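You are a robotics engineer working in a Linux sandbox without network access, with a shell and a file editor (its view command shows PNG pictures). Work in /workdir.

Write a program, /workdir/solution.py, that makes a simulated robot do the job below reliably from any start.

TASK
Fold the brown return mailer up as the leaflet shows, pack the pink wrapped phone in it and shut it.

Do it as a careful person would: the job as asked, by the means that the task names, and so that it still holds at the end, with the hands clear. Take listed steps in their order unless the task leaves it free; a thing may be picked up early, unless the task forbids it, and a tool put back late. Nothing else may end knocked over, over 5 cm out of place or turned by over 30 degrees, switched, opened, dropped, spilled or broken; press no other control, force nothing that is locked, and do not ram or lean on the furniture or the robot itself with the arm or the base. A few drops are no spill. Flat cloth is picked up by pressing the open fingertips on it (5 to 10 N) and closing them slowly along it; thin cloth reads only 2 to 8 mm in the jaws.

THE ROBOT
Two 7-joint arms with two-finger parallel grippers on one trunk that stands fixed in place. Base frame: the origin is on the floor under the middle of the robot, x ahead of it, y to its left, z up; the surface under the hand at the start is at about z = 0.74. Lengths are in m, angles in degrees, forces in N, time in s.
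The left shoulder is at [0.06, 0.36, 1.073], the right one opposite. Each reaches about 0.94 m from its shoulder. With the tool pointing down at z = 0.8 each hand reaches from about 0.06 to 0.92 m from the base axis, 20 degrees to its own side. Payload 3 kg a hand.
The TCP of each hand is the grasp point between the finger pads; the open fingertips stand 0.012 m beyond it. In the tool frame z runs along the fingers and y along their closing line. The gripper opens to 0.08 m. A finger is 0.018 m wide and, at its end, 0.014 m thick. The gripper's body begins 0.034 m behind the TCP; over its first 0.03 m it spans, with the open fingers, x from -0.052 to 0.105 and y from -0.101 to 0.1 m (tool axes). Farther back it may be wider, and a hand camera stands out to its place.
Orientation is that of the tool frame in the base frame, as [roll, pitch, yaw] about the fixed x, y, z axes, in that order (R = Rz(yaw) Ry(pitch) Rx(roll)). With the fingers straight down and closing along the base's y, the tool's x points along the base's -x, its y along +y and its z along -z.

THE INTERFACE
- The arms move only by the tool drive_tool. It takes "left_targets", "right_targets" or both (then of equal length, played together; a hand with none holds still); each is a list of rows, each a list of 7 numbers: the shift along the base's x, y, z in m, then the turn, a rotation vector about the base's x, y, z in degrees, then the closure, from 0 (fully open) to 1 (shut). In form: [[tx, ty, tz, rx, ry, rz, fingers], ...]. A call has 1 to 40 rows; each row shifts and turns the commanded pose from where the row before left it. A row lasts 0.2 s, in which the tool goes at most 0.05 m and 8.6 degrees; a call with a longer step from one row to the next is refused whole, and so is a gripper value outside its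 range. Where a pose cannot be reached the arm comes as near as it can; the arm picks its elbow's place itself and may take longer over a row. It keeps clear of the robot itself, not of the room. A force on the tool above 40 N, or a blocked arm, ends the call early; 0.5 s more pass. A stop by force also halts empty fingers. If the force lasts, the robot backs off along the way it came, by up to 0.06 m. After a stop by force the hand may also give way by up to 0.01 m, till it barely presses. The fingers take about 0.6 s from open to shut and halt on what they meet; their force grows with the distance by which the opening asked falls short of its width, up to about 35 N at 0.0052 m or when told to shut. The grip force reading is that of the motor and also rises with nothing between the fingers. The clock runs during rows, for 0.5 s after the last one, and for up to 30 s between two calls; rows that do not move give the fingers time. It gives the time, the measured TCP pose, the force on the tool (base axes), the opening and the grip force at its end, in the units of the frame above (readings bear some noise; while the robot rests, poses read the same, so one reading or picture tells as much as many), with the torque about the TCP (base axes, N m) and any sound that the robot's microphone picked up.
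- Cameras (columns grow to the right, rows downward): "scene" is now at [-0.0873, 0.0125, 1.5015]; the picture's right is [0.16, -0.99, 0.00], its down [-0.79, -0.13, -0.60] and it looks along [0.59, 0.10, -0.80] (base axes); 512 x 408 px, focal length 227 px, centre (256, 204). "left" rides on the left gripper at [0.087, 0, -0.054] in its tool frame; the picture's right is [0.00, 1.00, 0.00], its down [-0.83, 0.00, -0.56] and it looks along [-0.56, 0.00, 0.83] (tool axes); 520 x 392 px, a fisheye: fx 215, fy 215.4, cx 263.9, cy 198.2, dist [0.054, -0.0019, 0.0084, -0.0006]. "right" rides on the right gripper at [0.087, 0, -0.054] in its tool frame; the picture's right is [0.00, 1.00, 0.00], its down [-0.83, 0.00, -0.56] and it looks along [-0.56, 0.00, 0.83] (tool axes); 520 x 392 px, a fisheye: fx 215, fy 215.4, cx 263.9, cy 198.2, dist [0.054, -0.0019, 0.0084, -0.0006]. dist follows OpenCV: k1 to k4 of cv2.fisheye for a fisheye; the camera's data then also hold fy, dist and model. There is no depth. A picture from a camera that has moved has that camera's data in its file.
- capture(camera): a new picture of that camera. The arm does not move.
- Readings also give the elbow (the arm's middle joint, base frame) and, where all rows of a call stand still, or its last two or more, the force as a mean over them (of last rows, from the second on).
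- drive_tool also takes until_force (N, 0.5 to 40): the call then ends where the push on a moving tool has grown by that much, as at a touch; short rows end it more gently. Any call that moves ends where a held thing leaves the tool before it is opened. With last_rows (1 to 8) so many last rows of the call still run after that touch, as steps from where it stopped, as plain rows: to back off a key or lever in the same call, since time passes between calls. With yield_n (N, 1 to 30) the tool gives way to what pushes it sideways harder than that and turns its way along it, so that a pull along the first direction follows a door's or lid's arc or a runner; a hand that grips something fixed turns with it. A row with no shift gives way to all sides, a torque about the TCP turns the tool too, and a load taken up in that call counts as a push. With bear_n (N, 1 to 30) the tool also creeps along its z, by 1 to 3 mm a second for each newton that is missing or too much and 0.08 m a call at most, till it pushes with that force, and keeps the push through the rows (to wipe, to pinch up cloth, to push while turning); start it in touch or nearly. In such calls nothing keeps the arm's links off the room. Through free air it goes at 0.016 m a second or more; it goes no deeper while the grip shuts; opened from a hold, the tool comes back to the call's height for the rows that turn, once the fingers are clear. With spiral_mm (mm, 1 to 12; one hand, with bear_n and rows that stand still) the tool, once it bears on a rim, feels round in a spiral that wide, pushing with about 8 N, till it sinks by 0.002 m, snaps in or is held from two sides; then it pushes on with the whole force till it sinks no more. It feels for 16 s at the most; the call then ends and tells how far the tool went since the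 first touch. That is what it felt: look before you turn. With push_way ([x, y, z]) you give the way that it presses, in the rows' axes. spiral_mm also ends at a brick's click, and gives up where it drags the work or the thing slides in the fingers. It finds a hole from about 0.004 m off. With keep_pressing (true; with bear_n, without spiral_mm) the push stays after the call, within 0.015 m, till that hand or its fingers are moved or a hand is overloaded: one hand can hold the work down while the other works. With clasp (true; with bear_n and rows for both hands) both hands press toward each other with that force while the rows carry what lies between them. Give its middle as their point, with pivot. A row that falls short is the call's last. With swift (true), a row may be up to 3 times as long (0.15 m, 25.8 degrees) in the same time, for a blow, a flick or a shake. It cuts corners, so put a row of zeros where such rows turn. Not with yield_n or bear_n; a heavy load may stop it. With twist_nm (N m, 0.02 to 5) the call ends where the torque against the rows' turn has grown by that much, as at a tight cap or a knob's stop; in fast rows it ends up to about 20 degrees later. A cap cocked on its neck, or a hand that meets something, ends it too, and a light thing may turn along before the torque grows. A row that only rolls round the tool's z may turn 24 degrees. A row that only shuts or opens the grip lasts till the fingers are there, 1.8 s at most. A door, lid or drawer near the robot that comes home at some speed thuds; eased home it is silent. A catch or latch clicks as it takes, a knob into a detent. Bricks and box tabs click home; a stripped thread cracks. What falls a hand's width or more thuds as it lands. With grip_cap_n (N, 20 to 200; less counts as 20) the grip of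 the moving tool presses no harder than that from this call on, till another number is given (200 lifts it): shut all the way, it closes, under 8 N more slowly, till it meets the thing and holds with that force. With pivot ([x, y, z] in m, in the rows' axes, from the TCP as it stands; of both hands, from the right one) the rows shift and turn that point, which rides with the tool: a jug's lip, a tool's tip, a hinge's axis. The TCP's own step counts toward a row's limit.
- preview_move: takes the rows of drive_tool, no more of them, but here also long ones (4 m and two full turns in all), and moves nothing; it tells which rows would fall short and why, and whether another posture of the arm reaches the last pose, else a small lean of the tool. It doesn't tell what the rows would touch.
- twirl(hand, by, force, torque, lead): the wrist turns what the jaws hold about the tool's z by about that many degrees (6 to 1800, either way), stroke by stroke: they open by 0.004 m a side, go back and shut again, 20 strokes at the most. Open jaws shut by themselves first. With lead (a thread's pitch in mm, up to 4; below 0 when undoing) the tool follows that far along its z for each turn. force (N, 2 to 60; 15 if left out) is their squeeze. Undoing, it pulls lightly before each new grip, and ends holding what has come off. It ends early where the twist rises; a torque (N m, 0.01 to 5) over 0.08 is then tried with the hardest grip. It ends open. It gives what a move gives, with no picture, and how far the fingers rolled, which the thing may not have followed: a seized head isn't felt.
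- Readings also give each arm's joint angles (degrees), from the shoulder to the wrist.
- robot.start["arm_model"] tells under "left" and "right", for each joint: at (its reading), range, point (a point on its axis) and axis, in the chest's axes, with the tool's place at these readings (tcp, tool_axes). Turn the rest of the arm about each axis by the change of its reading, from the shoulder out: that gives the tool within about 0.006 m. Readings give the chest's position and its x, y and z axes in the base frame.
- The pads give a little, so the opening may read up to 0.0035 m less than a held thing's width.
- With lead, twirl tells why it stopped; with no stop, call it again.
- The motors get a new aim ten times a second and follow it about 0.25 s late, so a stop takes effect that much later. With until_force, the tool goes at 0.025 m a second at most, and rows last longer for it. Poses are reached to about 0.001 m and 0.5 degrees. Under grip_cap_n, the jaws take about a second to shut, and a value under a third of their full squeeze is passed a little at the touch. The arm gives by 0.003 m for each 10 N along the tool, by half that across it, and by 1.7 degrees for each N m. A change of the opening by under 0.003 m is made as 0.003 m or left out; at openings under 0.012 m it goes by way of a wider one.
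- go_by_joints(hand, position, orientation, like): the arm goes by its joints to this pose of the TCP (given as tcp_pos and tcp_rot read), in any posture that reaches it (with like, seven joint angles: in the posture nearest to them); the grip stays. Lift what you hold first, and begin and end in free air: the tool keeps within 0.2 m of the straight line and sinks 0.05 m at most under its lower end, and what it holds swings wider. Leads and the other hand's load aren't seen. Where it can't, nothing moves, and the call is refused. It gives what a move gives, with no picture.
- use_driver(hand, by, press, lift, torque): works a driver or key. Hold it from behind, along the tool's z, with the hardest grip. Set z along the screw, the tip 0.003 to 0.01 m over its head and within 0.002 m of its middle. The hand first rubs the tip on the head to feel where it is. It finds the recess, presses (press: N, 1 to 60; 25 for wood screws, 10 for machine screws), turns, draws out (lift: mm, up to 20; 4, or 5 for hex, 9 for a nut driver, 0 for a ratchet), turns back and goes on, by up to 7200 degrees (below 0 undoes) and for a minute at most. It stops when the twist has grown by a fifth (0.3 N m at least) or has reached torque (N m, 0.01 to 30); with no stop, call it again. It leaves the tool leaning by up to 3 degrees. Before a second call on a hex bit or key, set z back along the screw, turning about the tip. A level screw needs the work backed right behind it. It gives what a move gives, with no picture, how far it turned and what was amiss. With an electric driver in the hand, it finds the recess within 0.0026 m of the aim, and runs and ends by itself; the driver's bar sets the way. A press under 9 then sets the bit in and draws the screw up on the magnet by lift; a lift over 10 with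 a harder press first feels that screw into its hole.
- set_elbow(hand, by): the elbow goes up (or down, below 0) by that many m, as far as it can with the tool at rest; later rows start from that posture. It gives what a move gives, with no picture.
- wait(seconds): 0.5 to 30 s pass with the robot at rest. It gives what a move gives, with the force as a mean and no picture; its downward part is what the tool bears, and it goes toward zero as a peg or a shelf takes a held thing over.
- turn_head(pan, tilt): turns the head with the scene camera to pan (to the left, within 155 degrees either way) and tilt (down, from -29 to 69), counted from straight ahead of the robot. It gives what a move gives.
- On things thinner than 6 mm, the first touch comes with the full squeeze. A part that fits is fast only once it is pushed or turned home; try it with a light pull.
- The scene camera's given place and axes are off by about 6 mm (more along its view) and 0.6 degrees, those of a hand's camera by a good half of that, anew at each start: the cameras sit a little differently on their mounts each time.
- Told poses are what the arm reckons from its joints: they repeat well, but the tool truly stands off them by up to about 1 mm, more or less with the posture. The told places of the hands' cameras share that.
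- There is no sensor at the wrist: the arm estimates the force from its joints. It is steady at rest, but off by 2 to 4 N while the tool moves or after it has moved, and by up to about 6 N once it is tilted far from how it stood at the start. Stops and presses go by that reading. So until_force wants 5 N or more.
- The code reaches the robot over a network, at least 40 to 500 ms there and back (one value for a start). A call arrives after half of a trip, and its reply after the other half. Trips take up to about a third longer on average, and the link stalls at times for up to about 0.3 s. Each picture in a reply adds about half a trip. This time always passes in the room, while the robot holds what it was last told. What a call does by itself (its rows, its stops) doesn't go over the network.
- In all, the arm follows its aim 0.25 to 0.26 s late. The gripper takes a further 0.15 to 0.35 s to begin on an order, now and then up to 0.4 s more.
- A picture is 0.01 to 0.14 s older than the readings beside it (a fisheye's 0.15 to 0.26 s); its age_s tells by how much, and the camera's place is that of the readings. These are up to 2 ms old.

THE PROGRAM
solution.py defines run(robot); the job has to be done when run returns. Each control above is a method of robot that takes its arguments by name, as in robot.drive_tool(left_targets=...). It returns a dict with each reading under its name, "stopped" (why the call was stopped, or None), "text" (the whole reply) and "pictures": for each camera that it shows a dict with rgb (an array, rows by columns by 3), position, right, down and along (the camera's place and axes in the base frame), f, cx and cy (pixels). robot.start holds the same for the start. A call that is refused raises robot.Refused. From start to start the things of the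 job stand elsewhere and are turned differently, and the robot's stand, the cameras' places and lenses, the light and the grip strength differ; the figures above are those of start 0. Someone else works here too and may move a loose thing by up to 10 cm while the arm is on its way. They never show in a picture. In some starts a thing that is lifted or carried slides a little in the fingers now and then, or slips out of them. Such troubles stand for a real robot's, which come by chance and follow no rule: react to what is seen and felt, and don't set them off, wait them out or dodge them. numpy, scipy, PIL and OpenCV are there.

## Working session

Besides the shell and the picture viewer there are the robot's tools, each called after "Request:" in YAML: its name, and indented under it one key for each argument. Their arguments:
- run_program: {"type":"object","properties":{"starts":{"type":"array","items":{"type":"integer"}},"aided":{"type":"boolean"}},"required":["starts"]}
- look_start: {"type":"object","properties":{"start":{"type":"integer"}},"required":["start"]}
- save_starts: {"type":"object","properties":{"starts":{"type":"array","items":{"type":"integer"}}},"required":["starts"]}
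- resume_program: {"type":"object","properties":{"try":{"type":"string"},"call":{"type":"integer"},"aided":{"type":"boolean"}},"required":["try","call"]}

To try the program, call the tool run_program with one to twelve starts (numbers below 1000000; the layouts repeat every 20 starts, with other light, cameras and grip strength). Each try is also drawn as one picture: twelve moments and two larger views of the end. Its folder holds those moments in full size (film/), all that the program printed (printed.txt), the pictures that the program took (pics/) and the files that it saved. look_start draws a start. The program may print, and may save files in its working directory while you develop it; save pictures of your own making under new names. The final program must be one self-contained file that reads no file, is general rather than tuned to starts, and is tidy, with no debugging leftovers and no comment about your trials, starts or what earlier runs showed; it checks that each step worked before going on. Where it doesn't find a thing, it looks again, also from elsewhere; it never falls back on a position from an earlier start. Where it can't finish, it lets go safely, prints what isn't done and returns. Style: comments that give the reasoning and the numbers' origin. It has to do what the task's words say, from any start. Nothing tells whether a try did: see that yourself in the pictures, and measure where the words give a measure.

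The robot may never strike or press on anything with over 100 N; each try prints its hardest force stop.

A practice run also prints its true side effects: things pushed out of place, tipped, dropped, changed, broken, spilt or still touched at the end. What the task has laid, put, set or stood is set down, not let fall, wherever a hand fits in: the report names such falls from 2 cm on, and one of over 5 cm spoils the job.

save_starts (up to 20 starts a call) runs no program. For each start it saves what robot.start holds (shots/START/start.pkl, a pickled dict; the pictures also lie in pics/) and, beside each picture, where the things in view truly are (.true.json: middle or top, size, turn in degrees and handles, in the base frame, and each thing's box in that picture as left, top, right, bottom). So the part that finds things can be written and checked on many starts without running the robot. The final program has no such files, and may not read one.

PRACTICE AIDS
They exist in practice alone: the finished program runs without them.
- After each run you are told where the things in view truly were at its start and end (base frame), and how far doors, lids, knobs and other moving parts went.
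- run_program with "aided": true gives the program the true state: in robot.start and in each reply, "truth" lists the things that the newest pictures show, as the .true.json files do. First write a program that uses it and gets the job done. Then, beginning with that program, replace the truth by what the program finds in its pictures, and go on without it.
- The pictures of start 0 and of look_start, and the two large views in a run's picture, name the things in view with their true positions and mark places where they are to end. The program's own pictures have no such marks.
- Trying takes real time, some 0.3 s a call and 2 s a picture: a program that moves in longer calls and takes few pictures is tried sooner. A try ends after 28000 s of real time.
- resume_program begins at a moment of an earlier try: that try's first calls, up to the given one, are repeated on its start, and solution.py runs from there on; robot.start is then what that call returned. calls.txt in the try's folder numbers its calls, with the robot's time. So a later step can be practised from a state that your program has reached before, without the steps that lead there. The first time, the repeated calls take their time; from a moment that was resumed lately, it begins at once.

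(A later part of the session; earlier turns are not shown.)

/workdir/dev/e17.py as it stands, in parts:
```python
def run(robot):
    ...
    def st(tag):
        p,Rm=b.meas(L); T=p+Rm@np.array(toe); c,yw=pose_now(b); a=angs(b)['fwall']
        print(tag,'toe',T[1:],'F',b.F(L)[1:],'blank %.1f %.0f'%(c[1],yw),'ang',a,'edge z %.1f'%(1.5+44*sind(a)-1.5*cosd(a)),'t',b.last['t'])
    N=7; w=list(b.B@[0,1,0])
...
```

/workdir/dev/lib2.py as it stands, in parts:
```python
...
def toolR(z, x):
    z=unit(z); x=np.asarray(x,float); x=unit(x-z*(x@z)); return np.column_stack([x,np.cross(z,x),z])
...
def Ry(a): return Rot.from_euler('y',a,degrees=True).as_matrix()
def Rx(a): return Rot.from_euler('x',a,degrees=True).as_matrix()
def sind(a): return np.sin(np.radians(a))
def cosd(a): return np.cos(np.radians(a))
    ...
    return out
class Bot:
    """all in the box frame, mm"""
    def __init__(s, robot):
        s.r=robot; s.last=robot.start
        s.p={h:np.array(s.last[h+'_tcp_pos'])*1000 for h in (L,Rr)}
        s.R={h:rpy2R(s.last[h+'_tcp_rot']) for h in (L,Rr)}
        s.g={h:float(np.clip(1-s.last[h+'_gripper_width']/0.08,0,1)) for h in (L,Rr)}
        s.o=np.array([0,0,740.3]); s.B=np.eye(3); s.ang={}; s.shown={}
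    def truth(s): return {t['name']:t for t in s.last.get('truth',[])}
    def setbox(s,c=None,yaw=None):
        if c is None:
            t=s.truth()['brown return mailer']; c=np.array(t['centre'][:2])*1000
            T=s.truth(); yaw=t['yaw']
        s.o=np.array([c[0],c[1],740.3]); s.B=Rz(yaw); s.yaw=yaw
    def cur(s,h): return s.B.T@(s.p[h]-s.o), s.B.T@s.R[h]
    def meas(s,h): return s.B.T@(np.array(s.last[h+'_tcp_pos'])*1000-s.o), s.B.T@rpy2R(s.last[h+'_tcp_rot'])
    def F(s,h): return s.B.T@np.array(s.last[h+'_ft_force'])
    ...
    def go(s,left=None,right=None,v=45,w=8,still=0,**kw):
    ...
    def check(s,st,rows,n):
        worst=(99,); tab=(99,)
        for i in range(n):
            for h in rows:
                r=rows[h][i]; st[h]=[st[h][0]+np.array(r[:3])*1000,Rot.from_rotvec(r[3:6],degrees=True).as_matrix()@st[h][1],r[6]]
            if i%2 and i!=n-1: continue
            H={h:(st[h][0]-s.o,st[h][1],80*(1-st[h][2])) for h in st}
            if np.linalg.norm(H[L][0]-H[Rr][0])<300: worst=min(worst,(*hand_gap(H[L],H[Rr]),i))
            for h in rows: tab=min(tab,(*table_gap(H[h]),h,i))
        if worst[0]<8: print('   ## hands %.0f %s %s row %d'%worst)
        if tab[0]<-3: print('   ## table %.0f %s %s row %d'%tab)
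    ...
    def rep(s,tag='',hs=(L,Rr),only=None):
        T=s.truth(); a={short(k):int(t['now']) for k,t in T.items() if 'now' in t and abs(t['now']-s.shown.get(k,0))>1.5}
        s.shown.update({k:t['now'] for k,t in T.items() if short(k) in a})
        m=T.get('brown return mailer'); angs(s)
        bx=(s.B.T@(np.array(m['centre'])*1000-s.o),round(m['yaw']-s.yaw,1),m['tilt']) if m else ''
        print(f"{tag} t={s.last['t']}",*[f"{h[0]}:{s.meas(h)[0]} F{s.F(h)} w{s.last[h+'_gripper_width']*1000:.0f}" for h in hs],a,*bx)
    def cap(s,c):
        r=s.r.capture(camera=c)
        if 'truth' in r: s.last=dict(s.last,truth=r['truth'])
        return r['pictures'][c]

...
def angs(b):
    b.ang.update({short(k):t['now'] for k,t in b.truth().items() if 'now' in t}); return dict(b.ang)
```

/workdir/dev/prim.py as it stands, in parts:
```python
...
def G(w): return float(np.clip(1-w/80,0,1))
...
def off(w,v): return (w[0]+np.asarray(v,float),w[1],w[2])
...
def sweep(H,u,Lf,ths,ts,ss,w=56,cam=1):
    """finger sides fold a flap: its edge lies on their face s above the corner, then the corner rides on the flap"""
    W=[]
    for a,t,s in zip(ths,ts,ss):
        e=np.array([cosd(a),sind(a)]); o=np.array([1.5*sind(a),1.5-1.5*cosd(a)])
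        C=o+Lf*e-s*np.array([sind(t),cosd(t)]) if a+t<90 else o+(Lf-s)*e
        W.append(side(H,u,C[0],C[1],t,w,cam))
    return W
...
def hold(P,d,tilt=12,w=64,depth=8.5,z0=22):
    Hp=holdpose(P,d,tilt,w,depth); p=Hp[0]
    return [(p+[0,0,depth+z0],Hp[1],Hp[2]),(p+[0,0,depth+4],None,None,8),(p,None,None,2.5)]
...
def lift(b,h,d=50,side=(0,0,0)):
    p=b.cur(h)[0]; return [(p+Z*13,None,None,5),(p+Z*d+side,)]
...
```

Request:
resume_program:
  try: "055_start17"
  call: 59
  aided: true

```text
start 17: the program ran to its end; ended at 189 s after 16 calls; force stops 0; side effects: none; picture: runs/056_start17/film.png
truly, at the start (base frame, m): brown return mailer middle [0.426, 0.065, 0.741], turned -17.0 degrees; pink wrapped phone middle [0.539, -0.114, 0.751], turned 156.0 degrees; brown return mailer inside top [0.427, 0.068, 0.743], turned -17.0 degrees; red front shell middle [0.564, -0.318, 0.751], turned -90.0 degrees; white keypad middle [0.424, -0.318, 0.756], turned -90.0 degrees; brown return mailer right front ear middle [0.512, -0.038, 0.741], turned to -0.0 degrees (shut 90.0, open 0.0); green keypad board middle [0.564, -0.403, 0.754], turned -90.0 degrees; small display middle [0.424, -0.403, 0.755], turned -90.0 degrees; large parts board middle [0.507, -0.403, 0.746], turned -90.0 degrees; brown return mailer front wall middle [0.405, -0.006, 0.741], turned to 0.0 degrees (shut 90.0, open 0.0); brown return mailer tuck flap middle [0.49, 0.27, 0.741], turned to -0.0 degrees (shut 90.0, open 0.0); brown return mailer right inner wall middle [0.586, 0.016, 0.741], turned to 0.0 degrees (shut 90.0, open 0.0); brown return mailer right wall top middle [0.562, 0.023, 0.741], turned to 0.0 degrees (shut 90.0, open 0.0); brown return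 mailer lid middle [0.469, 0.205, 0.741], turned to -0.0 degrees (shut 90.0, open 0.0); brown return mailer right outer wall middle [0.537, 0.03, 0.741], turned to -0.0 degrees (shut 90.0, open 0.0); brown return mailer left lid wing middle [0.376, 0.235, 0.741], turned to 0.0 degrees (shut 90.0, open 0.0)
truly, at the end (base frame, m): brown return mailer middle [0.456, 0.11, 0.741], turned -90.0 degrees; pink wrapped phone middle [0.618, -0.12, 0.751], turned 153.0 degrees; brown return mailer inside top [0.46, 0.11, 0.743], turned -90.0 degrees; brown return mailer right inner wall middle [0.456, -0.057, 0.744], turned to 1.4 degrees (shut 90.0, open 0.0); brown return mailer left inner wall middle [0.456, 0.277, 0.744], turned to 1.3 degrees (shut 90.0, open 0.0); brown return mailer right wall top middle [0.456, -0.032, 0.742], turned to 1.3 degrees (shut 90.0, open 0.0); brown return mailer left wall top middle [0.456, 0.252, 0.742], turned to 1.4 degrees (shut 90.0, open 0.0); brown return mailer right outer wall middle [0.456, -0.006, 0.742], turned to 0.9 degrees (shut 90.0, open 0.0); brown return mailer left outer wall middle [0.456, 0.226, 0.742], turned to 0.9 degrees (shut 90.0, open 0.0); brown return mailer right back ear middle [0.491, 0.01, 0.765], turned to 62.1 degrees (shut 90.0, open 0.0); brown return mailer right front ear middle [0.42, 0.01, 0.766], turned to 61.7 degrees (shut 90.0, open 0.0); brown return mailer left back ear middle [0.49, 0.208, 0.765], turned to 68.5 degrees (shut 90.0, open 0.0); brown return mailer right lid wing middle [0.515, 0.012, 0.838], turned to 0.2 degrees (shut 90.0, open 0.0); brown return mailer left lid wing middle [0.515, 0.208, 0.838], turned to 0.1 degrees (shut 90.0, open 0.0); brown return mailer back wall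 middle [0.511, 0.11, 0.764], turned to 81.9 degrees (shut 90.0, open 0.0); brown return mailer front wall middle [0.4, 0.11, 0.763], turned to 79.1 degrees (shut 90.0, open 0.0)
truly, parts that move: brown return mailer right front ear turns from 90 (shut) to 0 (open) degrees: -0 at the start, -1.1 to 124 on the way, 61.7 at the end; brown return mailer front wall turns from 90 (shut) to 0 (open) degrees: 0 at the start, 0 to 90.6 on the way, 79.1 at the end; brown return mailer tuck flap turns from 90 (shut) to 0 (open) degrees: -0 at the start, -0.5 to 1.4 on the way, -0.5 at the end; brown return mailer right inner wall turns from 90 (shut) to 0 (open) degrees: 0 at the start, 0 to 1.4 on the way, 1.4 at the end; brown return mailer right wall top turns from 90 (shut) to 0 (open) degrees: 0 at the start, 0 to 1.3 on the way, 1.3 at the end; brown return mailer lid turns from 90 (shut) to 0 (open) degrees: -0 at the start, -0 to 9.2 on the way, 7 at the end; brown return mailer right outer wall turns from 90 (shut) to 0 (open) degrees: -0 at the start, -0 to 0.9 on the way, 0.9 at the end; brown return mailer left lid wing turns from 90 (shut) to 0 (open) degrees: 0 at the start, 0 to 0.1 on the way, 0.1 at the end
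rel t=162.8 l:[-139.3   80.5   29.8] F[ 1.3 -1.9  0. ] w0 r:[19.7 -0.5 15.4] F[ 7.4 -7.2 32. ] w76 {'Lbear': -6, 'bwall': 81, 'fwall': 79, 'Rbear': 62, 'Rfear': 61, 'lid': 7, 'Lfear': 64} [-1.   0.   0.7] 0.0 0
   ## hands 7 cam body row 10
b t=166.4 l:[-94.3  25.   28.7] F[ 1.6 -0.5  3.4] w0 r:[19.6 -0.5 15.4] F[ 7.9 -6.6 31.4] w76 {'Lbear': 131, 'bwall': 86} [-1.   0.   0.7] 0.0 0
rel t=169.2 l:[-202.9    5.4  129.1] F[ 1.5 -1.4  3.4] w0 r:[19.6 -0.4 15.4] F[ 7.8 -6.7 32. ] w76 {'bwall': 81, 'Lbear': 68} [-1.   0.   0.7] 0.0 0
done t=171.4 l:[-203.2    5.9  128.6] F[ 1.4 -1.6  3.4] w0 r:[ 81.1 -38.6 134.7] F[-0.3  1.  -1. ] w76 {} [-1.   0.   0.7] 0.0 0
caged t=181.8 l:[-196.8   -0.1   12.2] F[-6.5 -0.3 -2.6] w58 r:[196.9   0.2  13.2] F[ 8.4 -0.9  1.2] w58 {} [0.  0.  0.7] 0.0 0
u6 t=183.0 l:[-194.     0.5   22.2] F[-0.7 -1.  -1.9] w58 r:[193.3  -0.1  22.5] F[ 0.5  0.2 -0.4] w58 {} [ 1.  -0.   0.7] 0.0 0
u12 t=184.2 l:[-192.1    0.2   32.2] F[ 1.5 -0.3 -1.2] w58 r:[191.8  -0.1  32. ] F[ 1.3  0.6 -1.2] w58 {} [ 1.  -0.   0.7] 0.0 0
u18 t=185.2 l:[-190.    -0.2   40.7] F[-0.4  0.  -1.6] w58 r:[189.3   0.5  41.3] F[ 1.2  0.3 -1.1] w58 {} [ 1.  -0.   0.7] 0.0 0
u26 t=186.1 l:[-185.1   -0.1   52.9] F[ 0.8 -0.3 -0.2] w58 r:[184.9   0.5  53.4] F[ 1.2  0.5 -1.4] w58 {} [ 1.  -0.   0.7] 0.0 0
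u34 t=187.1 l:[-178.7    0.1   63.4] F[ 1.  -1.7 -1.4] w58 r:[178.8  -0.   64. ] F[ 0.9  0.2 -1.4] w58 {} [ 1.  -0.   0.7] 0.0 0
u42 t=188.1 l:[-170.8    0.6   74. ] F[ 0.5 -3.8 -0.7] w58 r:[170.9   0.3  74.3] F[ 0.6 -0.3 -0.7] w58 {} [ 1.  -0.   0.7] 0.0 0
rel t=189.3 l:[-197.2    0.1   54.7] F[ 0.3  0.3 -0.1] w58 r:[196.8  -0.2  55.3] F[ 0.3  1.1 -0.8] w58 {} [ 1.  -0.   0.7] 0.0 0
```

```bash
cd /workdir; tail -12 runs/056_start17/calls.txt; cat > dev/e38.py <<'E'
def run(robot):
    b=Bot(robot); b.setbox([456,110],-90); b.cap('left'); b.cap('right')
    l,r=b.cur(L)[0],b.cur(Rr)[0]
    l=l+[1.2,0,0]; r=r-[1.2,0,0]
    for z in (0,0.7,1.4,2.1,3,4,6):
        b.go(left=[(l+Z*z,)],right=[(r+Z*z,)]); b.cap('right'); b.rep('z%.1f'%z); print({k:round(v,1) for k,v in angs(b).items() if k[1:] in('out','top','inn')})
E
cat dev/lib2.py dev/prim.py dev/e38.py > solution.py
```

```text
64 171.4 s drive_tool
65 171.5 s capture
66 175.4 s drive_tool
67 178.8 s drive_tool
68 181.8 s drive_tool
69 183.0 s drive_tool
70 184.2 s drive_tool
71 185.2 s drive_tool
72 186.1 s drive_tool
73 187.1 s drive_tool
74 188.1 s drive_tool
75 189.3 s drive_tool
```

Request:
resume_program:
  try: "056_start17"
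  call: 68
  aided: true

```text
start 17: the program ran to its end; ended at 188 s after 16 calls; force stops 0; side effects: return box right inner is still touched; return box left inner is still touched; picture: runs/057_start17/film.png
truly, at the start (base frame, m): brown return mailer middle [0.426, 0.065, 0.741], turned -17.0 degrees; pink wrapped phone middle [0.539, -0.114, 0.751], turned 156.0 degrees; brown return mailer inside top [0.427, 0.068, 0.743], turned -17.0 degrees; red front shell middle [0.564, -0.318, 0.751], turned -90.0 degrees; white keypad middle [0.424, -0.318, 0.756], turned -90.0 degrees; brown return mailer right front ear middle [0.512, -0.038, 0.741], turned to -0.0 degrees (shut 90.0, open 0.0); green keypad board middle [0.564, -0.403, 0.754], turned -90.0 degrees; small display middle [0.424, -0.403, 0.755], turned -90.0 degrees; large parts board middle [0.507, -0.403, 0.746], turned -90.0 degrees; brown return mailer front wall middle [0.405, -0.006, 0.741], turned to 0.0 degrees (shut 90.0, open 0.0); brown return mailer tuck flap middle [0.49, 0.27, 0.741], turned to -0.0 degrees (shut 90.0, open 0.0); brown return mailer right inner wall middle [0.586, 0.016, 0.741], turned to 0.0 degrees (shut 90.0, open 0.0); brown return mailer right wall top middle [0.562, 0.023, 0.741], turned to 0.0 degrees (shut 90.0, open 0.0); brown return mailer lid middle [0.469, 0.205, 0.741], turned to -0.0 degrees (shut 90.0, open 0.0); brown return mailer right outer wall middle [0.537, 0.03, 0.741], turned to -0.0 degrees (shut 90.0, open 0.0); brown return mailer left lid wing middle [0.376, 0.235, 0.741], turned to 0.0 degrees (shut 90.0, open 0.0)
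truly, at the end (base frame, m): brown return mailer middle [0.456, 0.11, 0.742], turned -90.0 degrees; pink wrapped phone middle [0.618, -0.12, 0.751], turned 153.0 degrees; brown return mailer inside top [0.46, 0.11, 0.743], turned -90.0 degrees; brown return mailer left inner wall middle [0.456, 0.277, 0.746], turned to 0.8 degrees (shut 90.0, open 0.0); brown return mailer right inner wall middle [0.457, -0.056, 0.744], turned to 2.4 degrees (shut 90.0, open 0.0); brown return mailer left wall top middle [0.456, 0.252, 0.744], turned to 1.3 degrees (shut 90.0, open 0.0); brown return mailer right wall top middle [0.457, -0.031, 0.742], turned to 2.4 degrees (shut 90.0, open 0.0); brown return mailer left outer wall middle [0.456, 0.226, 0.743], turned to 3.1 degrees (shut 90.0, open 0.0); brown return mailer right outer wall middle [0.457, -0.006, 0.741], turned to -0.0 degrees (shut 90.0, open 0.0); brown return mailer right back ear middle [0.492, 0.01, 0.765], turned to 62.1 degrees (shut 90.0, open 0.0); brown return mailer right front ear middle [0.42, 0.01, 0.766], turned to 61.7 degrees (shut 90.0, open 0.0); brown return mailer left front ear middle [0.42, 0.21, 0.766], turned to 64.1 degrees (shut 90.0, open 0.0); brown return mailer left back ear middle [0.49, 0.208, 0.765], turned to 68.5 degrees (shut 90.0, open 0.0); brown return mailer left lid wing middle [0.515, 0.208, 0.838], turned to 0.1 degrees (shut 90.0, open 0.0); brown return mailer right lid wing middle [0.515, 0.013, 0.838], turned to 0.2 degrees (shut 90.0, open 0.0); brown return mailer back wall middle [0.511, 0.11, 0.764], turned to 81.9 degrees (shut 90.0, open 0.0)
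truly, parts that move: brown return mailer right front ear turns from 90 (shut) to 0 (open) degrees: -0 at the start, -0 to 61.7 on the way, 61.7 at the end; brown return mailer front wall turns from 90 (shut) to 0 (open) degrees: 0 at the start, 0 to 81.2 on the way, 79.1 at the end; brown return mailer tuck flap turns from 90 (shut) to 0 (open) degrees: -0 at the start, -0.5 to -0 on the way, -0.5 at the end; brown return mailer right inner wall turns from 90 (shut) to 0 (open) degrees: 0 at the start, 0 to 2.4 on the way, 2.4 at the end; brown return mailer right wall top turns from 90 (shut) to 0 (open) degrees: 0 at the start, 0 to 2.4 on the way, 2.4 at the end; brown return mailer lid turns from 90 (shut) to 0 (open) degrees: -0 at the start, -0 to 7.4 on the way, 7 at the end; brown return mailer right outer wall turns from 90 (shut) to 0 (open) degrees: -0 at the start, -0 to 0.4 on the way, -0 at the end; brown return mailer left lid wing turns from 90 (shut) to 0 (open) degrees: 0 at the start, 0 to 0.1 on the way, 0.1 at the end
z0.0 t=182.9 l:[-197.6    0.6   12.4] F[-10.2  -0.5  -2.9] w58 r:[196.    0.3  13.2] F[10.7 -1.1  1.9] w58 {'Rbear': 62, 'Rfear': 61, 'Lfear': 64, 'Lbear': 68, 'fwall': 79, 'lid': 7} [-1.   1.   1.7] 0.0 0
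{'Linn': 0.2, 'Rinn': 0.0, 'Ltop': -0.2, 'Rtop': -0.0, 'Lout': 0.1, 'Rout': 0.0}
z0.7 t=183.8 l:[-197.4    0.8   13.4] F[-8.8 -0.6 -3.1] w58 r:[196.3   0.3  13.2] F[11.  -1.  -0.2] w58 {} [0.  1.  1.7] 0.0 0
{'Linn': 0.2, 'Rinn': 0.0, 'Ltop': -0.2, 'Rtop': -0.0, 'Lout': 0.6, 'Rout': -0.0}
z1.4 t=184.7 l:[-197.4    0.8   14.4] F[-8.5 -1.3 -2.5] w58 r:[196.5   0.3  13.2] F[10.8 -0.4 -1.4] w58 {} [0.  1.  1.7] 0.0 0
{'Linn': 0.2, 'Rinn': -0.0, 'Ltop': -0.1, 'Rtop': -0.0, 'Lout': 1.2, 'Rout': 0.0}
z2.1 t=185.6 l:[-198.     1.    15.6] F[-7.6 -1.7 -0.7] w58 r:[195.9   0.5  14.2] F[10.6 -0.  -1.1] w58 {'Lout': 1} [-1.   1.   1.7] 0.0 0
{'Linn': 0.2, 'Rinn': 0.3, 'Ltop': 0.0, 'Rtop': 0.4, 'Lout': 1.8, 'Rout': 0.2}
z3.0 t=186.5 l:[-198.     0.9   15.6] F[-7.7 -1.9 -0.9] w58 r:[195.8   0.3  15.1] F[10.5 -0.2 -1.1] w58 {} [-1.   1.   1.7] 0.0 0
{'Linn': 0.2, 'Rinn': 0.7, 'Ltop': 0.2, 'Rtop': 0.8, 'Lout': 1.7, 'Rout': 0.4}
z4.0 t=187.4 l:[-197.5    0.8   16.8] F[-8.1 -2.1 -0.9] w58 r:[196.1   0.2  16. ] F[10.5 -0.1 -1.2] w58 {} [-1.   1.   1.7] 0.0 0
{'Linn': 0.2, 'Rinn': 1.3, 'Ltop': 0.5, 'Rtop': 1.4, 'Lout': 2.3, 'Rout': 0.4}
z6.0 t=188.3 l:[-197.2    0.6   19.2] F[-7.7 -2.4 -1.2] w58 r:[196.1  -0.   18.2] F[ 9.6 -0.1 -0.7] w58 {'Rinn': 2, 'Rtop': 2} [0.  0.  0.7] 0.0 0
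{'Linn': 0.7, 'Rinn': 2.4, 'Ltop': 1.3, 'Rtop': 2.4, 'Lout': 3.1, 'Rout': -0.0}
```

```bash
cd /workdir; cat >> dev/prim.py <<'E'
def pinchpose(s,w):
    """holder for side s: pinches the front wall near its other end"""
    u=-s*Xv; R=Rx(4)@toolR(-Z*cosd(20)-u*sind(20),u)
    return (np.array([-s*55,-52.5,24])-R@[0,0,12.4],R,G(w))
def tipbox(b,s,top=55):
    H=L if s>0 else Rr; p,R,g=pinchpose(s,30)
    b.go(**{H:[(p+[-s*30,-10,110],R,g),(p+Z*35,),(p,None,None,12),(p,None,1)]},still=2); b.rep('pinch')
    c=np.array([s*93.3,0,1.5]); T=lambda a:(c+Ry(s*a)@(p-c),Ry(s*a)@R)
    for grp in ((4,10,16,22),(28,34,40),(46,52,top)):
        b.go(**{H:[T(a) for a in grp]}); b.rep('tip%d'%grp[-1])
    b.go(**{H:[T(a) for a in (48,41,34,27,20,13,7,3,0)]+[(p-Z*1.5,)]}); b.rep('down')
def wpose(s,x,z,t=0,w=44,corner='back'):
    R=toolR(-Z*cosd(t)-s*Xv*sind(t),-Yv); e=s*Xv*cosd(t)-Z*sind(t)
    return (np.array([s*x,0,z])+e*(w/2+(14 if corner=='back' else 0))-R[:,2]*12.4,R,G(w))
def rollover(b,s):
    W,H=(Rr,L) if s>0 else (L,Rr)
    def A(a):
        t=np.interp(a,[20,50,80],[15,12,0]); return wpose(s,93.3+93.2*cosd(a)+1.5*sind(a)-9*sind(t),1.5+93.2*sind(a)-1.5*cosd(a)-9*cosd(t),t)
    def Bq(ps):
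        r=np.interp(ps,[0,50,90],[32,32,41])+6.8; return wpose(s,93.3-r*sind(ps)+1.5*cosd(ps),46.6+r*cosd(ps)+1.5*sind(ps))
    a0=A(18)
    b.go(**{W:[off(a0,[s*20,0,80]),off(a0,[s*20,0,0])]}); b.rep('ready')
    for grp in ((18,24,30,36,42),(48,54,60,66),(72,78,84,90)):
        b.go(**{W:[A(a) for a in grp]}); b.rep('a%d'%grp[-1])
    for grp in ((10,20,30),(40,50,60),(70,80,90)):
        b.go(**{W:[Bq(a) for a in grp]}); b.rep('p%d'%grp[-1])
    b.cap(W)
    b.go(**{W:[(*wpose(s,59,38,corner='pad'),5)]}); b.rep('z38')
    b.go(**{W:[(*wpose(s,61,26,w=36,corner='pad'),5)]}); b.rep('z26')
    b.go(**{W:[(*wpose(s,66,18,w=30,corner='pad'),5)]}); b.rep('z18'); b.cap(W)
    b.go(**{H:[(None,None,G(20))]},still=1); b.rep('loose')
    b.go(**{W:[(None,None,G(16))]},still=1); b.rep('16')
    b.go(**{W:[(None,None,1)]},still=2); b.rep('shut'); b.cap(W)
    b.go(**{W:[(None,None,G(30))]},still=2); b.rep('open')
    b.go(**{W:lift(b,W,90),H:lift(b,H,90)}); b.cap(W); b.rep('up')
E
cat > dev/e39.py <<'E'
def run(robot):
    b=Bot(robot); b.cap('scene'); b.setbox(); b.ang.update(bwall=81,fwall=80)
    b.go(left=[(np.array([-160,-40,170]),b.B.T@toolR(-Z,[-1,0,0]))],right=[(np.array([240,0,170]),b.B.T@toolR(-Z,[-1,0,0]))])
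    tipbox(b,1); rollover(b,1)
E
cat dev/lib2.py dev/prim.py dev/e39.py > solution.py
```

```text
(no output)
```

Request:
resume_program:
  try: "056_start17"
  call: 64
  aided: true

```text
start 17: the program ran to its end; ended at 185 s after 6 calls; force stops 0; side effects: return box front is still touched; picture: runs/058_start17/film.png
truly, at the start (base frame, m): brown return mailer middle [0.426, 0.065, 0.741], turned -17.0 degrees; pink wrapped phone middle [0.539, -0.114, 0.751], turned 156.0 degrees; brown return mailer inside top [0.427, 0.068, 0.743], turned -17.0 degrees; red front shell middle [0.564, -0.318, 0.751], turned -90.0 degrees; white keypad middle [0.424, -0.318, 0.756], turned -90.0 degrees; brown return mailer right front ear middle [0.512, -0.038, 0.741], turned to -0.0 degrees (shut 90.0, open 0.0); green keypad board middle [0.564, -0.403, 0.754], turned -90.0 degrees; small display middle [0.424, -0.403, 0.755], turned -90.0 degrees; large parts board middle [0.507, -0.403, 0.746], turned -90.0 degrees; brown return mailer front wall middle [0.405, -0.006, 0.741], turned to 0.0 degrees (shut 90.0, open 0.0); brown return mailer tuck flap middle [0.49, 0.27, 0.741], turned to -0.0 degrees (shut 90.0, open 0.0); brown return mailer right inner wall middle [0.586, 0.016, 0.741], turned to 0.0 degrees (shut 90.0, open 0.0); brown return mailer right wall top middle [0.562, 0.023, 0.741], turned to 0.0 degrees (shut 90.0, open 0.0); brown return mailer lid middle [0.469, 0.205, 0.741], turned to -0.0 degrees (shut 90.0, open 0.0); brown return mailer right outer wall middle [0.537, 0.03, 0.741], turned to -0.0 degrees (shut 90.0, open 0.0); brown return mailer left lid wing middle [0.376, 0.235, 0.741], turned to 0.0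 degrees (shut 90.0, open 0.0)
truly, at the end (base frame, m): brown return mailer middle [0.458, 0.073, 0.812], turned -89.0 degrees; pink wrapped phone middle [0.618, -0.12, 0.751], turned 153.0 degrees; brown return mailer inside top [0.462, 0.072, 0.813], turned -89.0 degrees; brown return mailer left front ear middle [0.423, 0.136, 0.892], turned to 64.1 degrees (shut 90.0, open 0.0); brown return mailer front wall middle [0.405, 0.058, 0.83], turned to 82.3 degrees (shut 90.0, open 0.0); brown return mailer left outer wall middle [0.457, 0.165, 0.883], turned to 0.1 degrees (shut 90.0, open 0.0); brown return mailer left back ear middle [0.493, 0.137, 0.89], turned to 68.4 degrees (shut 90.0, open 0.0); brown return mailer left wall top middle [0.457, 0.185, 0.898], turned to -0.2 degrees (shut 90.0, open 0.0); brown return mailer back wall middle [0.514, 0.061, 0.828], turned to 80.5 degrees (shut 90.0, open 0.0); brown return mailer right lid wing middle [0.524, -0.061, 0.826], turned to 0.2 degrees (shut 90.0, open 0.0); brown return mailer tuck flap middle [0.529, -0.024, 0.939], turned to -0.5 degrees (shut 90.0, open 0.0); brown return mailer left lid wing middle [0.522, 0.094, 0.946], turned to 0.1 degrees (shut 90.0, open 0.0); brown return mailer lid middle [0.523, 0.018, 0.885], turned to 7.0 degrees (shut 90.0, open 0.0); brown return mailer right front ear middle [0.425, -0.021, 0.77], turned to 64.1 degrees (shut 90.0, open 0.0); brown return mailer right inner wall middle [0.461, -0.073, 0.743], turned to 5.0 degrees (shut 90.0, open 0.0); brown return mailer right back ear middle [0.496, -0.02, 0.769], turned to 61.8 degrees (shut 90.0, open 0.0)
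truly, parts that move: brown return mailer right front ear turns from 90 (shut) to 0 (open) degrees: -0 at the start, -0 to 64.1 on the way, 64.1 at the end; brown return mailer front wall turns from 90 (shut) to 0 (open) degrees: 0 at the start, 0 to 85.8 on the way, 82.3 at the end; brown return mailer tuck flap turns from 90 (shut) to 0 (open) degrees: -0 at the start, -0.5 to -0 on the way, -0.5 at the end; brown return mailer right inner wall turns from 90 (shut) to 0 (open) degrees: 0 at the start, 0 to 6.5 on the way, 5 at the end; brown return mailer right wall top turns from 90 (shut) to 0 (open) degrees: 0 at the start, 0 to 0 on the way, -0 at the end; brown return mailer lid turns from 90 (shut) to 0 (open) degrees: -0 at the start, -0 to 7.4 on the way, 7 at the end; brown return mailer right outer wall turns from 90 (shut) to 0 (open) degrees: -0 at the start, -0 to -0 on the way, 0 at the end; brown return mailer left lid wing turns from 90 (shut) to 0 (open) degrees: 0 at the start, 0 to 0.1 on the way, 0.1 at the end
pinch t=180.9 l:[-59.8 -53.5  36.7] F[ 1.7 -3.7 10. ] w3 r:[240.3  -0.1 170.4] F[ 0.8  0.2 -1.1] w76 {'Lfear': 64, 'fwall': 85, 'Lbear': 68, 'bwall': 80, 'lid': 7, 'Rfear': 61, 'Rbear': 62} [0.  0.  1.7] 0.0 0
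tip22 t=182.4 l:[-35.5 -53.4  91.7] F[-1.2  1.   0.1] w3 r:[240.1  -0.1 170.5] F[ 1.   0.2 -1.2] w76 {} [ 8.   1.  37.7] 0.0 20
tip40 t=183.6 l:[ -2.6 -53.2 127.8] F[ 1.2 -1.  -1.1] w3 r:[240.1  -0.1 170.5] F[ 1.1  0.1 -1.3] w76 {'Rinn': 6} [28.   2.  65.7] 1.0 33
   ## hands -19 l6 l6 row 2
   !! ['left hand out of reach, approached as far as the arm can: row 2 (row 2: the arm would meet the other arm; short by 0.014 m and 5.0 degrees)']
STOPPED None
```

```bash
cd /workdir; python3 - <<'E'
s=open('dev/prim.py').read()
i=s.index('def pinchpose(')
s=s[:i]+'''def pinchpose(s,w):
    """holder for side s: pinches the front wall near its other end"""
    u=-s*Xv; R=Rx(4)@toolR(-Z*cosd(22)-u*sind(22),u)
    return (np.array([-s*35,-52.5,25])-R@[0,0,12.4],R,G(w))
def wpose(s,x,z,t=0,w=44,corner='back'):
    R=toolR(-Z*cosd(t)-s*Xv*sind(t),-Yv); e=s*Xv*cosd(t)-Z*sind(t)
    return (np.array([s*x,0,z])+e*(w/2+(14 if corner=='back' else 0))-R[:,2]*12.4,R,G(w))
def rollover(b,s):
    W,H=(Rr,L) if s>0 else (L,Rr)
    def A(a,h=0,t=None,w=None):
        t=np.interp(a,[0,40,80],[36,30,0]) if t is None else t; d=np.interp(a,[0,40,60],[15,15,10]); w=np.interp(a,[55,75],[0,44])
        return wpose(s,93.3+93.2*cosd(a)+1.5*sind(a)-d*sind(t),h+1.5+93.2*sind(a)-1.5*cosd(a)-d*cosd(t),t,w)
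    def Bq(ps):
        r=np.interp(ps,[0,50,90],[32,32,41])+6.8; return wpose(s,93.3-r*sind(ps)+1.5*cosd(ps),46.6+r*cosd(ps)+1.5*sind(ps))
    p,R,g=pinchpose(s,30); a0=A(0,58)
    b.go(**{H:[(p+[-s*30,-10,110],R,g),(p+Z*35,),(p,None,None,12),(p,None,1)],W:[off(a0,[s*40,0,40]),off(a0,[s*30,0,0])]},still=2); b.rep('pinch')
    b.go(**{H:[(p+Z*66,None,None,15)]}); b.cap(W); b.rep('lifted')
    b.go(**{W:[(*a0,12)]}); b.rep('under')
    for grp in ((58,48,38),(28,18),(10,4,-1.5)):
        b.go(**{H:[(p+Z*h,) for h in grp],W:[A(np.degrees(np.arcsin((58-max(h,0))/93)),max(h,0)) for h in grp]}); b.rep('h%d'%grp[-1])
    for grp in ((44,50,55,60,66),(72,78,84,90)):
        b.go(**{W:[A(a) for a in grp]}); b.rep('a%d'%grp[-1])
    b.cap(W)
    for grp in ((10,20,30),(40,50,60),(70,80,90)):
        b.go(**{W:[Bq(a) for a in grp]}); b.rep('p%d'%grp[-1])
    b.cap(W)
    b.go(**{W:[(*wpose(s,59,38,corner='pad'),5)]}); b.rep('z38')
    b.go(**{W:[(*wpose(s,61,26,w=36,corner='pad'),5)]}); b.rep('z26')
    b.go(**{W:[(*wpose(s,66,18,w=30,corner='pad'),5)]}); b.rep('z18'); b.cap(W)
    b.go(**{H:[(None,None,G(26))]},still=1); b.rep('loose')
    b.go(**{W:[(None,None,G(16))]},still=1); b.rep('16')
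    b.go(**{W:[(None,None,1)]},still=2); b.rep('shut'); b.cap(W)
    b.go(**{W:[(None,None,G(30))]},still=2); b.rep('open')
    b.go(**{W:lift(b,W,90),H:lift(b,H,90)}); b.cap(W); b.rep('up')
'''
open('dev/prim.py','w').write(s)
E
cat > dev/e39.py <<'E'
def run(robot):
    b=Bot(robot); b.cap('scene'); b.setbox(); b.ang.update(bwall=81,fwall=80)
    b.go(left=[(np.array([-160,-40,170]),b.B.T@toolR(-Z,[-1,0,0]))],right=[(np.array([240,0,170]),b.B.T@toolR(-Z,[-1,0,0]))])
    rollover(b,1)
E
cat dev/lib2.py dev/prim.py dev/e39.py > solution.py
```

```text
(no output)
```

Request:
resume_program:
  try: "056_start17"
  call: 64
  aided: true

```text
start 17: the program ran to its end; ended at 209 s after 27 calls; force stops 0; side effects: none; picture: runs/059_start17/film.png
truly, at the start (base frame, m): brown return mailer middle [0.426, 0.065, 0.741], turned -17.0 degrees; pink wrapped phone middle [0.539, -0.114, 0.751], turned 156.0 degrees; brown return mailer inside top [0.427, 0.068, 0.743], turned -17.0 degrees; red front shell middle [0.564, -0.318, 0.751], turned -90.0 degrees; white keypad middle [0.424, -0.318, 0.756], turned -90.0 degrees; brown return mailer right front ear middle [0.512, -0.038, 0.741], turned to -0.0 degrees (shut 90.0, open 0.0); green keypad board middle [0.564, -0.403, 0.754], turned -90.0 degrees; small display middle [0.424, -0.403, 0.755], turned -90.0 degrees; large parts board middle [0.507, -0.403, 0.746], turned -90.0 degrees; brown return mailer front wall middle [0.405, -0.006, 0.741], turned to 0.0 degrees (shut 90.0, open 0.0); brown return mailer tuck flap middle [0.49, 0.27, 0.741], turned to -0.0 degrees (shut 90.0, open 0.0); brown return mailer right inner wall middle [0.586, 0.016, 0.741], turned to 0.0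 degrees (shut 90.0, open 0.0); brown return mailer right wall top middle [0.562, 0.023, 0.741], turned to 0.0 degrees (shut 90.0, open 0.0); brown return mailer lid middle [0.469, 0.205, 0.741], turned to -0.0 degrees (shut 90.0, open 0.0); brown return mailer right outer wall middle [0.537, 0.03, 0.741], turned to -0.0 degrees (shut 90.0, open 0.0); brown return mailer left lid wing middle [0.376, 0.235, 0.741], turned to 0.0 degrees (shut 90.0, open 0.0)
truly, at the end (base frame, m): brown return mailer middle [0.456, 0.111, 0.741], turned -90.0 degrees; pink wrapped phone middle [0.618, -0.12, 0.751], turned 153.0 degrees; brown return mailer inside top [0.46, 0.111, 0.743], turned -90.0 degrees; brown return mailer right lid wing middle [0.518, 0.013, 0.837], turned to 0.2 degrees (shut 90.0, open 0.0); brown return mailer right back ear middle [0.492, 0.011, 0.766], turned to 62.0 degrees (shut 90.0, open 0.0); brown return mailer right front ear middle [0.421, 0.011, 0.765], turned to 61.7 degrees (shut 90.0, open 0.0); brown return mailer lid middle [0.518, 0.111, 0.836], turned to 7.0 degrees (shut 90.0, open 0.0); brown return mailer front wall middle [0.402, 0.111, 0.764], turned to 82.7 degrees (shut 90.0, open 0.0); brown return mailer tuck flap middle [0.521, 0.111, 0.904], turned to -0.5 degrees (shut 90.0, open 0.0); brown return mailer left front ear middle [0.421, 0.211, 0.765], turned to 64.1 degrees (shut 90.0, open 0.0); brown return mailer right outer wall middle [0.456, -0.005, 0.742], turned to 0.1 degrees (shut 90.0, open 0.0); brown return mailer left lid wing middle [0.517, 0.209, 0.837], turned to 0.1 degrees (shut 90.0, open 0.0); brown return mailer right wall top middle [0.456, -0.03, 0.743], turned to 21.4 degrees (shut 90.0, open 0.0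); brown return mailer right inner wall middle [0.456, -0.054, 0.752], turned to 0.3 degrees (shut 90.0, open 0.0); brown return mailer back wall middle [0.511, 0.111, 0.764], turned to 80.2 degrees (shut 90.0, open 0.0); brown return mailer left back ear middle [0.491, 0.209, 0.766], turned to 68.4 degrees (shut 90.0, open 0.0)
truly, parts that move: brown return mailer right front ear turns from 90 (shut) to 0 (open) degrees: -0 at the start, -0 to 61.7 on the way, 61.7 at the end; brown return mailer front wall turns from 90 (shut) to 0 (open) degrees: 0 at the start, 0 to 86 on the way, 82.7 at the end; brown return mailer tuck flap turns from 90 (shut) to 0 (open) degrees: -0 at the start, -0.5 to -0 on the way, -0.5 at the end; brown return mailer right inner wall turns from 90 (shut) to 0 (open) degrees: 0 at the start, 0 to 15.4 on the way, 0.3 at the end; brown return mailer right wall top turns from 90 (shut) to 0 (open) degrees: 0 at the start, 0 to 36.1 on the way, 21.4 at the end; brown return mailer lid turns from 90 (shut) to 0 (open) degrees: -0 at the start, -0 to 7 on the way, 7 at the end; brown return mailer right outer wall turns from 90 (shut) to 0 (open) degrees: -0 at the start, -0 to 11.6 on the way, 0.1 at the end; brown return mailer left lid wing turns from 90 (shut) to 0 (open) degrees: 0 at the start, 0 to 0.1 on the way, 0.1 at the end
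 t=183.8 l:[-45.3 -54.6 101.4] F[-11.7  -2.7   0.3] w3 r:[202.6   1.4  46.8] F[10.7  3.3 -2.1] w0 {'Rout': 1} [-5.  -4.  46.7] 1.0 22
h38 t=185.0 l:[-43.4 -56.5  73. ] F[-6.  -3.8 -0.1] w3 r:[198.1   2.1  48.6] F[ 5.4  3.9 -0.2] w0 {'Rinn': 14, 'fwall': 67, 'Rtop': 15, 'Rout': 5} [-2.  -7.  19.7] -1.0 19
h18 t=186.0 l:[-42.4 -55.4  52.4] F[-2.  -4.1  0.6] w3 r:[191.3   1.6  49.5] F[4.1 3.3 0.8] w0 {'fwall': 79, 'Rtop': 30} [-1.  -3.   9.7] -1.0 8
h-1 t=187.2 l:[-41.4 -53.3  36.2] F[ 1.5 -2.5  4.1] w3 r:[178.6   0.3  49.7] F[ 1.9 -0.1 -0.6] w0 {'Rinn': 11, 'fwall': 86, 'Rtop': 36, 'Rout': 11} [-1.   1.   1.7] 0.0 0
a66 t=189.3 l:[-41.1 -53.3  36.1] F[ 1.5 -2.5  1.9] w3 r:[159.5   0.5  83.9] F[ 0.8  0.1 -1.1] w24 {'Rinn': 0, 'Rtop': 21, 'Rout': 0} [0.  1.  0.7] 0.0 0
a90 t=190.7 l:[-41.1 -53.4  36.1] F[ 1.6 -3.   3.2] w3 r:[130.7  -0.   97.4] F[-0.1  0.9 -1.1] w44 {} [0.  1.  0.7] 0.0 0
p30 t=192.0 l:[-41.1 -53.4  36.1] F[ 1.8 -3.1  2.8] w3 r:[111.5  -0.2  93.7] F[ 0.1  0.4 -1.2] w44 {} [0.  1.  0.7] 0.0 0
p60 t=193.6 l:[-41.1 -53.5  36.1] F[ 1.9 -3.1  3.2] w3 r:[95.7  0.6 80.8] F[ 1.2  0.4 -0.9] w44 {} [0.  0.  0.7] 0.0 0
   ## hands 6 body body row 2
p90 t=195.2 l:[-41.3 -53.6  36.1] F[ 1.2 -3.7  4. ] w3 r:[82.3  0.7 60.7] F[ 0.6 -0.5 -1.4] w44 {} [0.  0.  0.7] 0.0 0
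   ## hands 5 body body row 2
z38 t=196.6 l:[-41.3 -53.6  36.1] F[ 1.3 -3.2  3.5] w3 r:[81.5  0.7 50.7] F[-0.2  0.2 -0.8] w44 {} [0.  0.  0.7] 0.0 0
   ## hands 3 body body row 2
z26 t=197.8 l:[-41.3 -53.6  36.1] F[ 1.2 -3.3  3.8] w3 r:[79.5 -0.  38.1] F[-0.1  0.2 -0.9] w36 {} [0.  0.  0.7] 0.0 0
   ## hands 4 body body row 0
z18 t=199.3 l:[-41.3 -53.6  36.1] F[ 1.  -3.3  3.3] w3 r:[81.6 -0.  30.6] F[ 0.   1.6 -0.8] w30 {} [0.  0.  0.7] 0.0 0
   ## hands 5 body body row 0
loose t=201.2 l:[-41.4 -53.8  36. ] F[ 1.5 -2.9 -1.1] w26 r:[81.6  0.1 30.6] F[ 0.   1.6 -0.9] w30 {'fwall': 82} [0.  0.  0.7] 0.0 0
   ## hands 5 body body row 0
16 t=202.7 l:[-41.3 -53.8  36.1] F[ 1.6 -2.9 -1.2] w26 r:[81.6  0.1 30.6] F[ 0.1  1.5 -0.8] w16 {} [0.  0.  0.7] 0.0 0
   ## hands 5 body body row 0
shut t=204.2 l:[-41.4 -53.8  36.1] F[ 1.6 -2.9 -1.2] w26 r:[81.6  0.1 30.6] F[ 0.1  1.6 -0.8] w0 {} [0.  0.  0.7] 0.0 0
   ## hands 5 body body row 0
open t=206.2 l:[-41.4 -53.8  36.1] F[ 1.6 -2.7 -1.2] w26 r:[81.6  0.1 30.6] F[ 0.   1.6 -0.9] w30 {} [0.  0.  0.7] 0.0 0
   ## hands 5 body body row 0
up t=209.1 l:[-40.5 -53.8 124.7] F[ 0.5 -0.6  0.8] w26 r:[ 81.3   0.2 120.6] F[ 1.  -0.6  0.5] w30 {} [0.  0.  0.7] 0.0 0
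```

```bash
cd /workdir; head -4 runs/059_start17/printed.txt | cut -c1-250; python3 - <<'E'
s=open('dev/prim.py').read()
i=s.index('def rollover(')
s=s[:i]+'''def ear2pose(s,f,a0,c0,wall=81,z=27):
    t=28 if f>0 else 3
    R=toolR(-Z*cosd(t)+Yv*sind(t),-Yv); yh=f*(51.5+z/np.tan(np.radians(wall)))
    return (np.array([s*(90+a0+54),yh-f*c0,z+(5 if f>0 else 0)])-R@[-9*f,0,12.4],R,0)
def ears2(b,s,end=(-25,8)):
    W,H=(Rr,L) if s>0 else (L,Rr)
    Hd=hold([-95*s,0],[0,-1],8,w=76,depth=9,z0=60)
    E=lambda f,a,c:ear2pose(s,f,a,c)
    e0=E(-1,34,20)
    b.go(**{W:[off(e0,[s*30,-20,120]),off(e0,[0,0,40]),e0],H:[off(Hd[0],[-s*30,-30,90])]+Hd}); b.cap(W); b.rep('hold')
    for f in (-1,1):
        b.go(**{W:[E(f,34,20)]+[(*E(f,a,c),10) for a,c in ((0,22),(-15,20),(-23,14),end)]},still=2); b.rep('in')
        b.go(**{W:[(*E(f,a,c),12) for a,c in ((-18,20),(0,24),(34,24))]}); b.rep('out')
    b.go(**{W:[off(E(1,34,24),[s*30,-20,100])],H:lift(b,H,70)+[off(Hd[0],[-s*60,-30,100])]}); b.cap('scene'); b.rep('done')
def floatside(b,s):
    W,H=(Rr,L) if s>0 else (L,Rr)
    p,R,g=pinchpose(s,30); u=Xv*s
    S=lambda ths:sweep([s*93.3,-22],u,93.2,ths,[np.interp(a,[10,35],[26,35]) for a in ths],[np.interp(a,[10,30],[11,12]) for a in ths],w=0,cam=1)
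    r0=S([10])[0]
    b.go(**{H:[(p+[-s*30,-10,110],R,g),(p+Z*35,),(p,None,None,12),(p,None,1)],W:[off(r0,u*40+Z*100),off(r0,u*25)]},still=2); b.rep('pinch')
    c=np.array([0,52.5,0]); T=lambda a:(c+Rx(-a)@(p-c),Rx(-a)@R)
    b.go(**{H:[T(a) for a in (3,8,14,20,24)]}); b.cap(W); b.rep('tilted')
    b.go(**{W:[(r0[0],None,None,8)]}); b.rep('under')
    b.go(**{H:[T(a) for a in (19,14,9,5,2,0)]+[(p-Z*1.5,)]}); b.rep('down')
    for grp in ((14,19,24,30),(35,40,45,50),(55,60,65)):
        b.go(**{W:S(grp)}); b.rep('r%d'%grp[-1])
    b.go(**{W:S([58,50,42,34])+[off(S([34])[0],u*30+Z*10)]}); b.rep('rel')
def rollover(b,s):
    W,H=(Rr,L) if s>0 else (L,Rr)
    def A(a):
        t=np.interp(a,[20,50,80],[15,12,0]); d=10
        return wpose(s,93.3+93.2*cosd(a)+1.5*sind(a)-d*sind(t),1.5+93.2*sind(a)-1.5*cosd(a)-d*cosd(t),t)
    def Bq(ps):
        r=np.interp(ps,[0,50,90],[32,32,41])+6.8; return wpose(s,93.3-r*sind(ps)+1.5*cosd(ps),46.6+r*cosd(ps)+1.5*sind(ps))
    a0=A(26)
    b.go(**{W:[off(a0,[s*30,0,40]),off(a0,[s*15,0,0])]}); b.cap(W); b.rep('ready')
    for grp in ((26,32,38,44),(50,55,60,66),(72,78,84,90)):
        b.go(**{W:[A(a) for a in grp]}); b.rep('a%d'%grp[-1])
    b.cap(W)
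    for grp in ((10,20,30),(40,50,60),(70,80,90)):
        b.go(**{W:[Bq(a) for a in grp]}); b.rep('p%d'%grp[-1])
    b.cap(W)
    b.go(**{W:[(*wpose(s,59,38,corner='pad'),5)]}); b.rep('z38')
    b.go(**{W:[(*wpose(s,61,26,w=36,corner='pad'),5)]}); b.rep('z26')
    b.go(**{W:[(*wpose(s,66,18,w=30,corner='pad'),5)]}); b.rep('z18'); b.cap(W)
    b.go(**{H:[(None,None,G(26))]},still=1); b.rep('loose')
    b.go(**{W:[(None,None,G(16))]},still=1); b.rep('16')
    b.go(**{W:[(None,None,1)]},still=2); b.rep('shut'); b.cap(W)
    b.go(**{W:[(None,None,G(30))]},still=2); b.rep('open')
    b.go(**{W:lift(b,W,90),H:lift(b,H,90)}); b.cap(W); b.rep('up')
'''
s=s.replace("np.array([-s*35,-52.5,25])","np.array([-s*42,-52.5,25])")
open('dev/prim.py','w').write(s)
s=open('dev/lib2.py').read()
s=s.replace("f\"{h[0]}:{s.meas(h)[0]} F{s.F(h)} w{s.last[h+'_gripper_width']*1000:.0f}\"","f\"{h[0]}:{fi(s.meas(h)[0])} F{fi(s.F(h))} w{s.last[h+'_gripper_width']*1000:.0f}\"")
s=s.replace("class Bot:","def fi(v): return ','.join('%.0f'%x for x in v)\nclass Bot:")
s=s.replace("bx=(s.B.T@(np.array(m['centre'])*1000-s.o),round(m['yaw']-s.yaw,1),m['tilt'])","bx=(fi(s.B.T@(np.array(m['centre'])*1000-s.o)),round(m['yaw']-s.yaw),m['tilt'])")
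s=s.replace("print(f\"{tag} t={s.last['t']}\",","print(tag,").replace(",a,*bx)",",' '.join('%s=%d'%kv for kv in sorted(a.items())),'|',*bx)")
s=s.replace("if worst[0]<8:","if worst[0]<3:")
open('dev/lib2.py','w').write(s)
E
cat > dev/e40.py <<'E'
def run(robot):
    b=Bot(robot); b.cap('scene'); b.setbox(); b.ang.update(bwall=81,fwall=80)
    b.go(left=[(np.array([-160,-40,170]),b.B.T@toolR(-Z,[-1,0,0]))],right=[(np.array([240,0,170]),b.B.T@toolR(-Z,[-1,0,0]))])
    ears2(b,1); b.setbox(); ears2(b,-1); b.setbox()
    floatside(b,1); rollover(b,1)
E
cat dev/lib2.py dev/prim.py dev/e40.py > solution.py
```

```text
pinch t=180.9 l:[-40.9 -53.2  36.4] F[1.4 1.  0.8] w3 r:[226.8   0.4  47.9] F[-0.7  0.  -0.5] w0 {'fwall': 85, 'Lfear': 64, 'Lbear': 68, 'bwall': 80, 'Rfear': 61, 'Rbear': 62, 'lid': 7} [0.  1.  1.7] 0.0 0
lifted t=182.5 l:[-41.1 -53.7 102.1] F[-1.6  0.3 -0.5] w3 r:[226.8   0.5  47.8] F[-0.7  0.  -0.6] w0 {'fwall': 64} [-0.  -4.  47.7] 0.0 22
under t=183.8 l:[-45.3 -54.6 101.4] F[-11.7  -2.7   0.3] w3 r:[202.6   1.4  46.8] F[10.7  3.3 -2.1] w0 {'Rout': 1} [-5.  -4.  46.7] 1.0 22
h38 t=185.0 l:[-43.4 -56.5  73. ] F[-6.  -3.8 -0.1] w3 r:[198.1   2.1  48.6] F[ 5.4  3.9 -0.2] w0 {'Rinn': 14, 'fwall': 67, 'Rtop': 15, 'Rout': 5} [-2.  -7.  19.7] -1.0 19
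```

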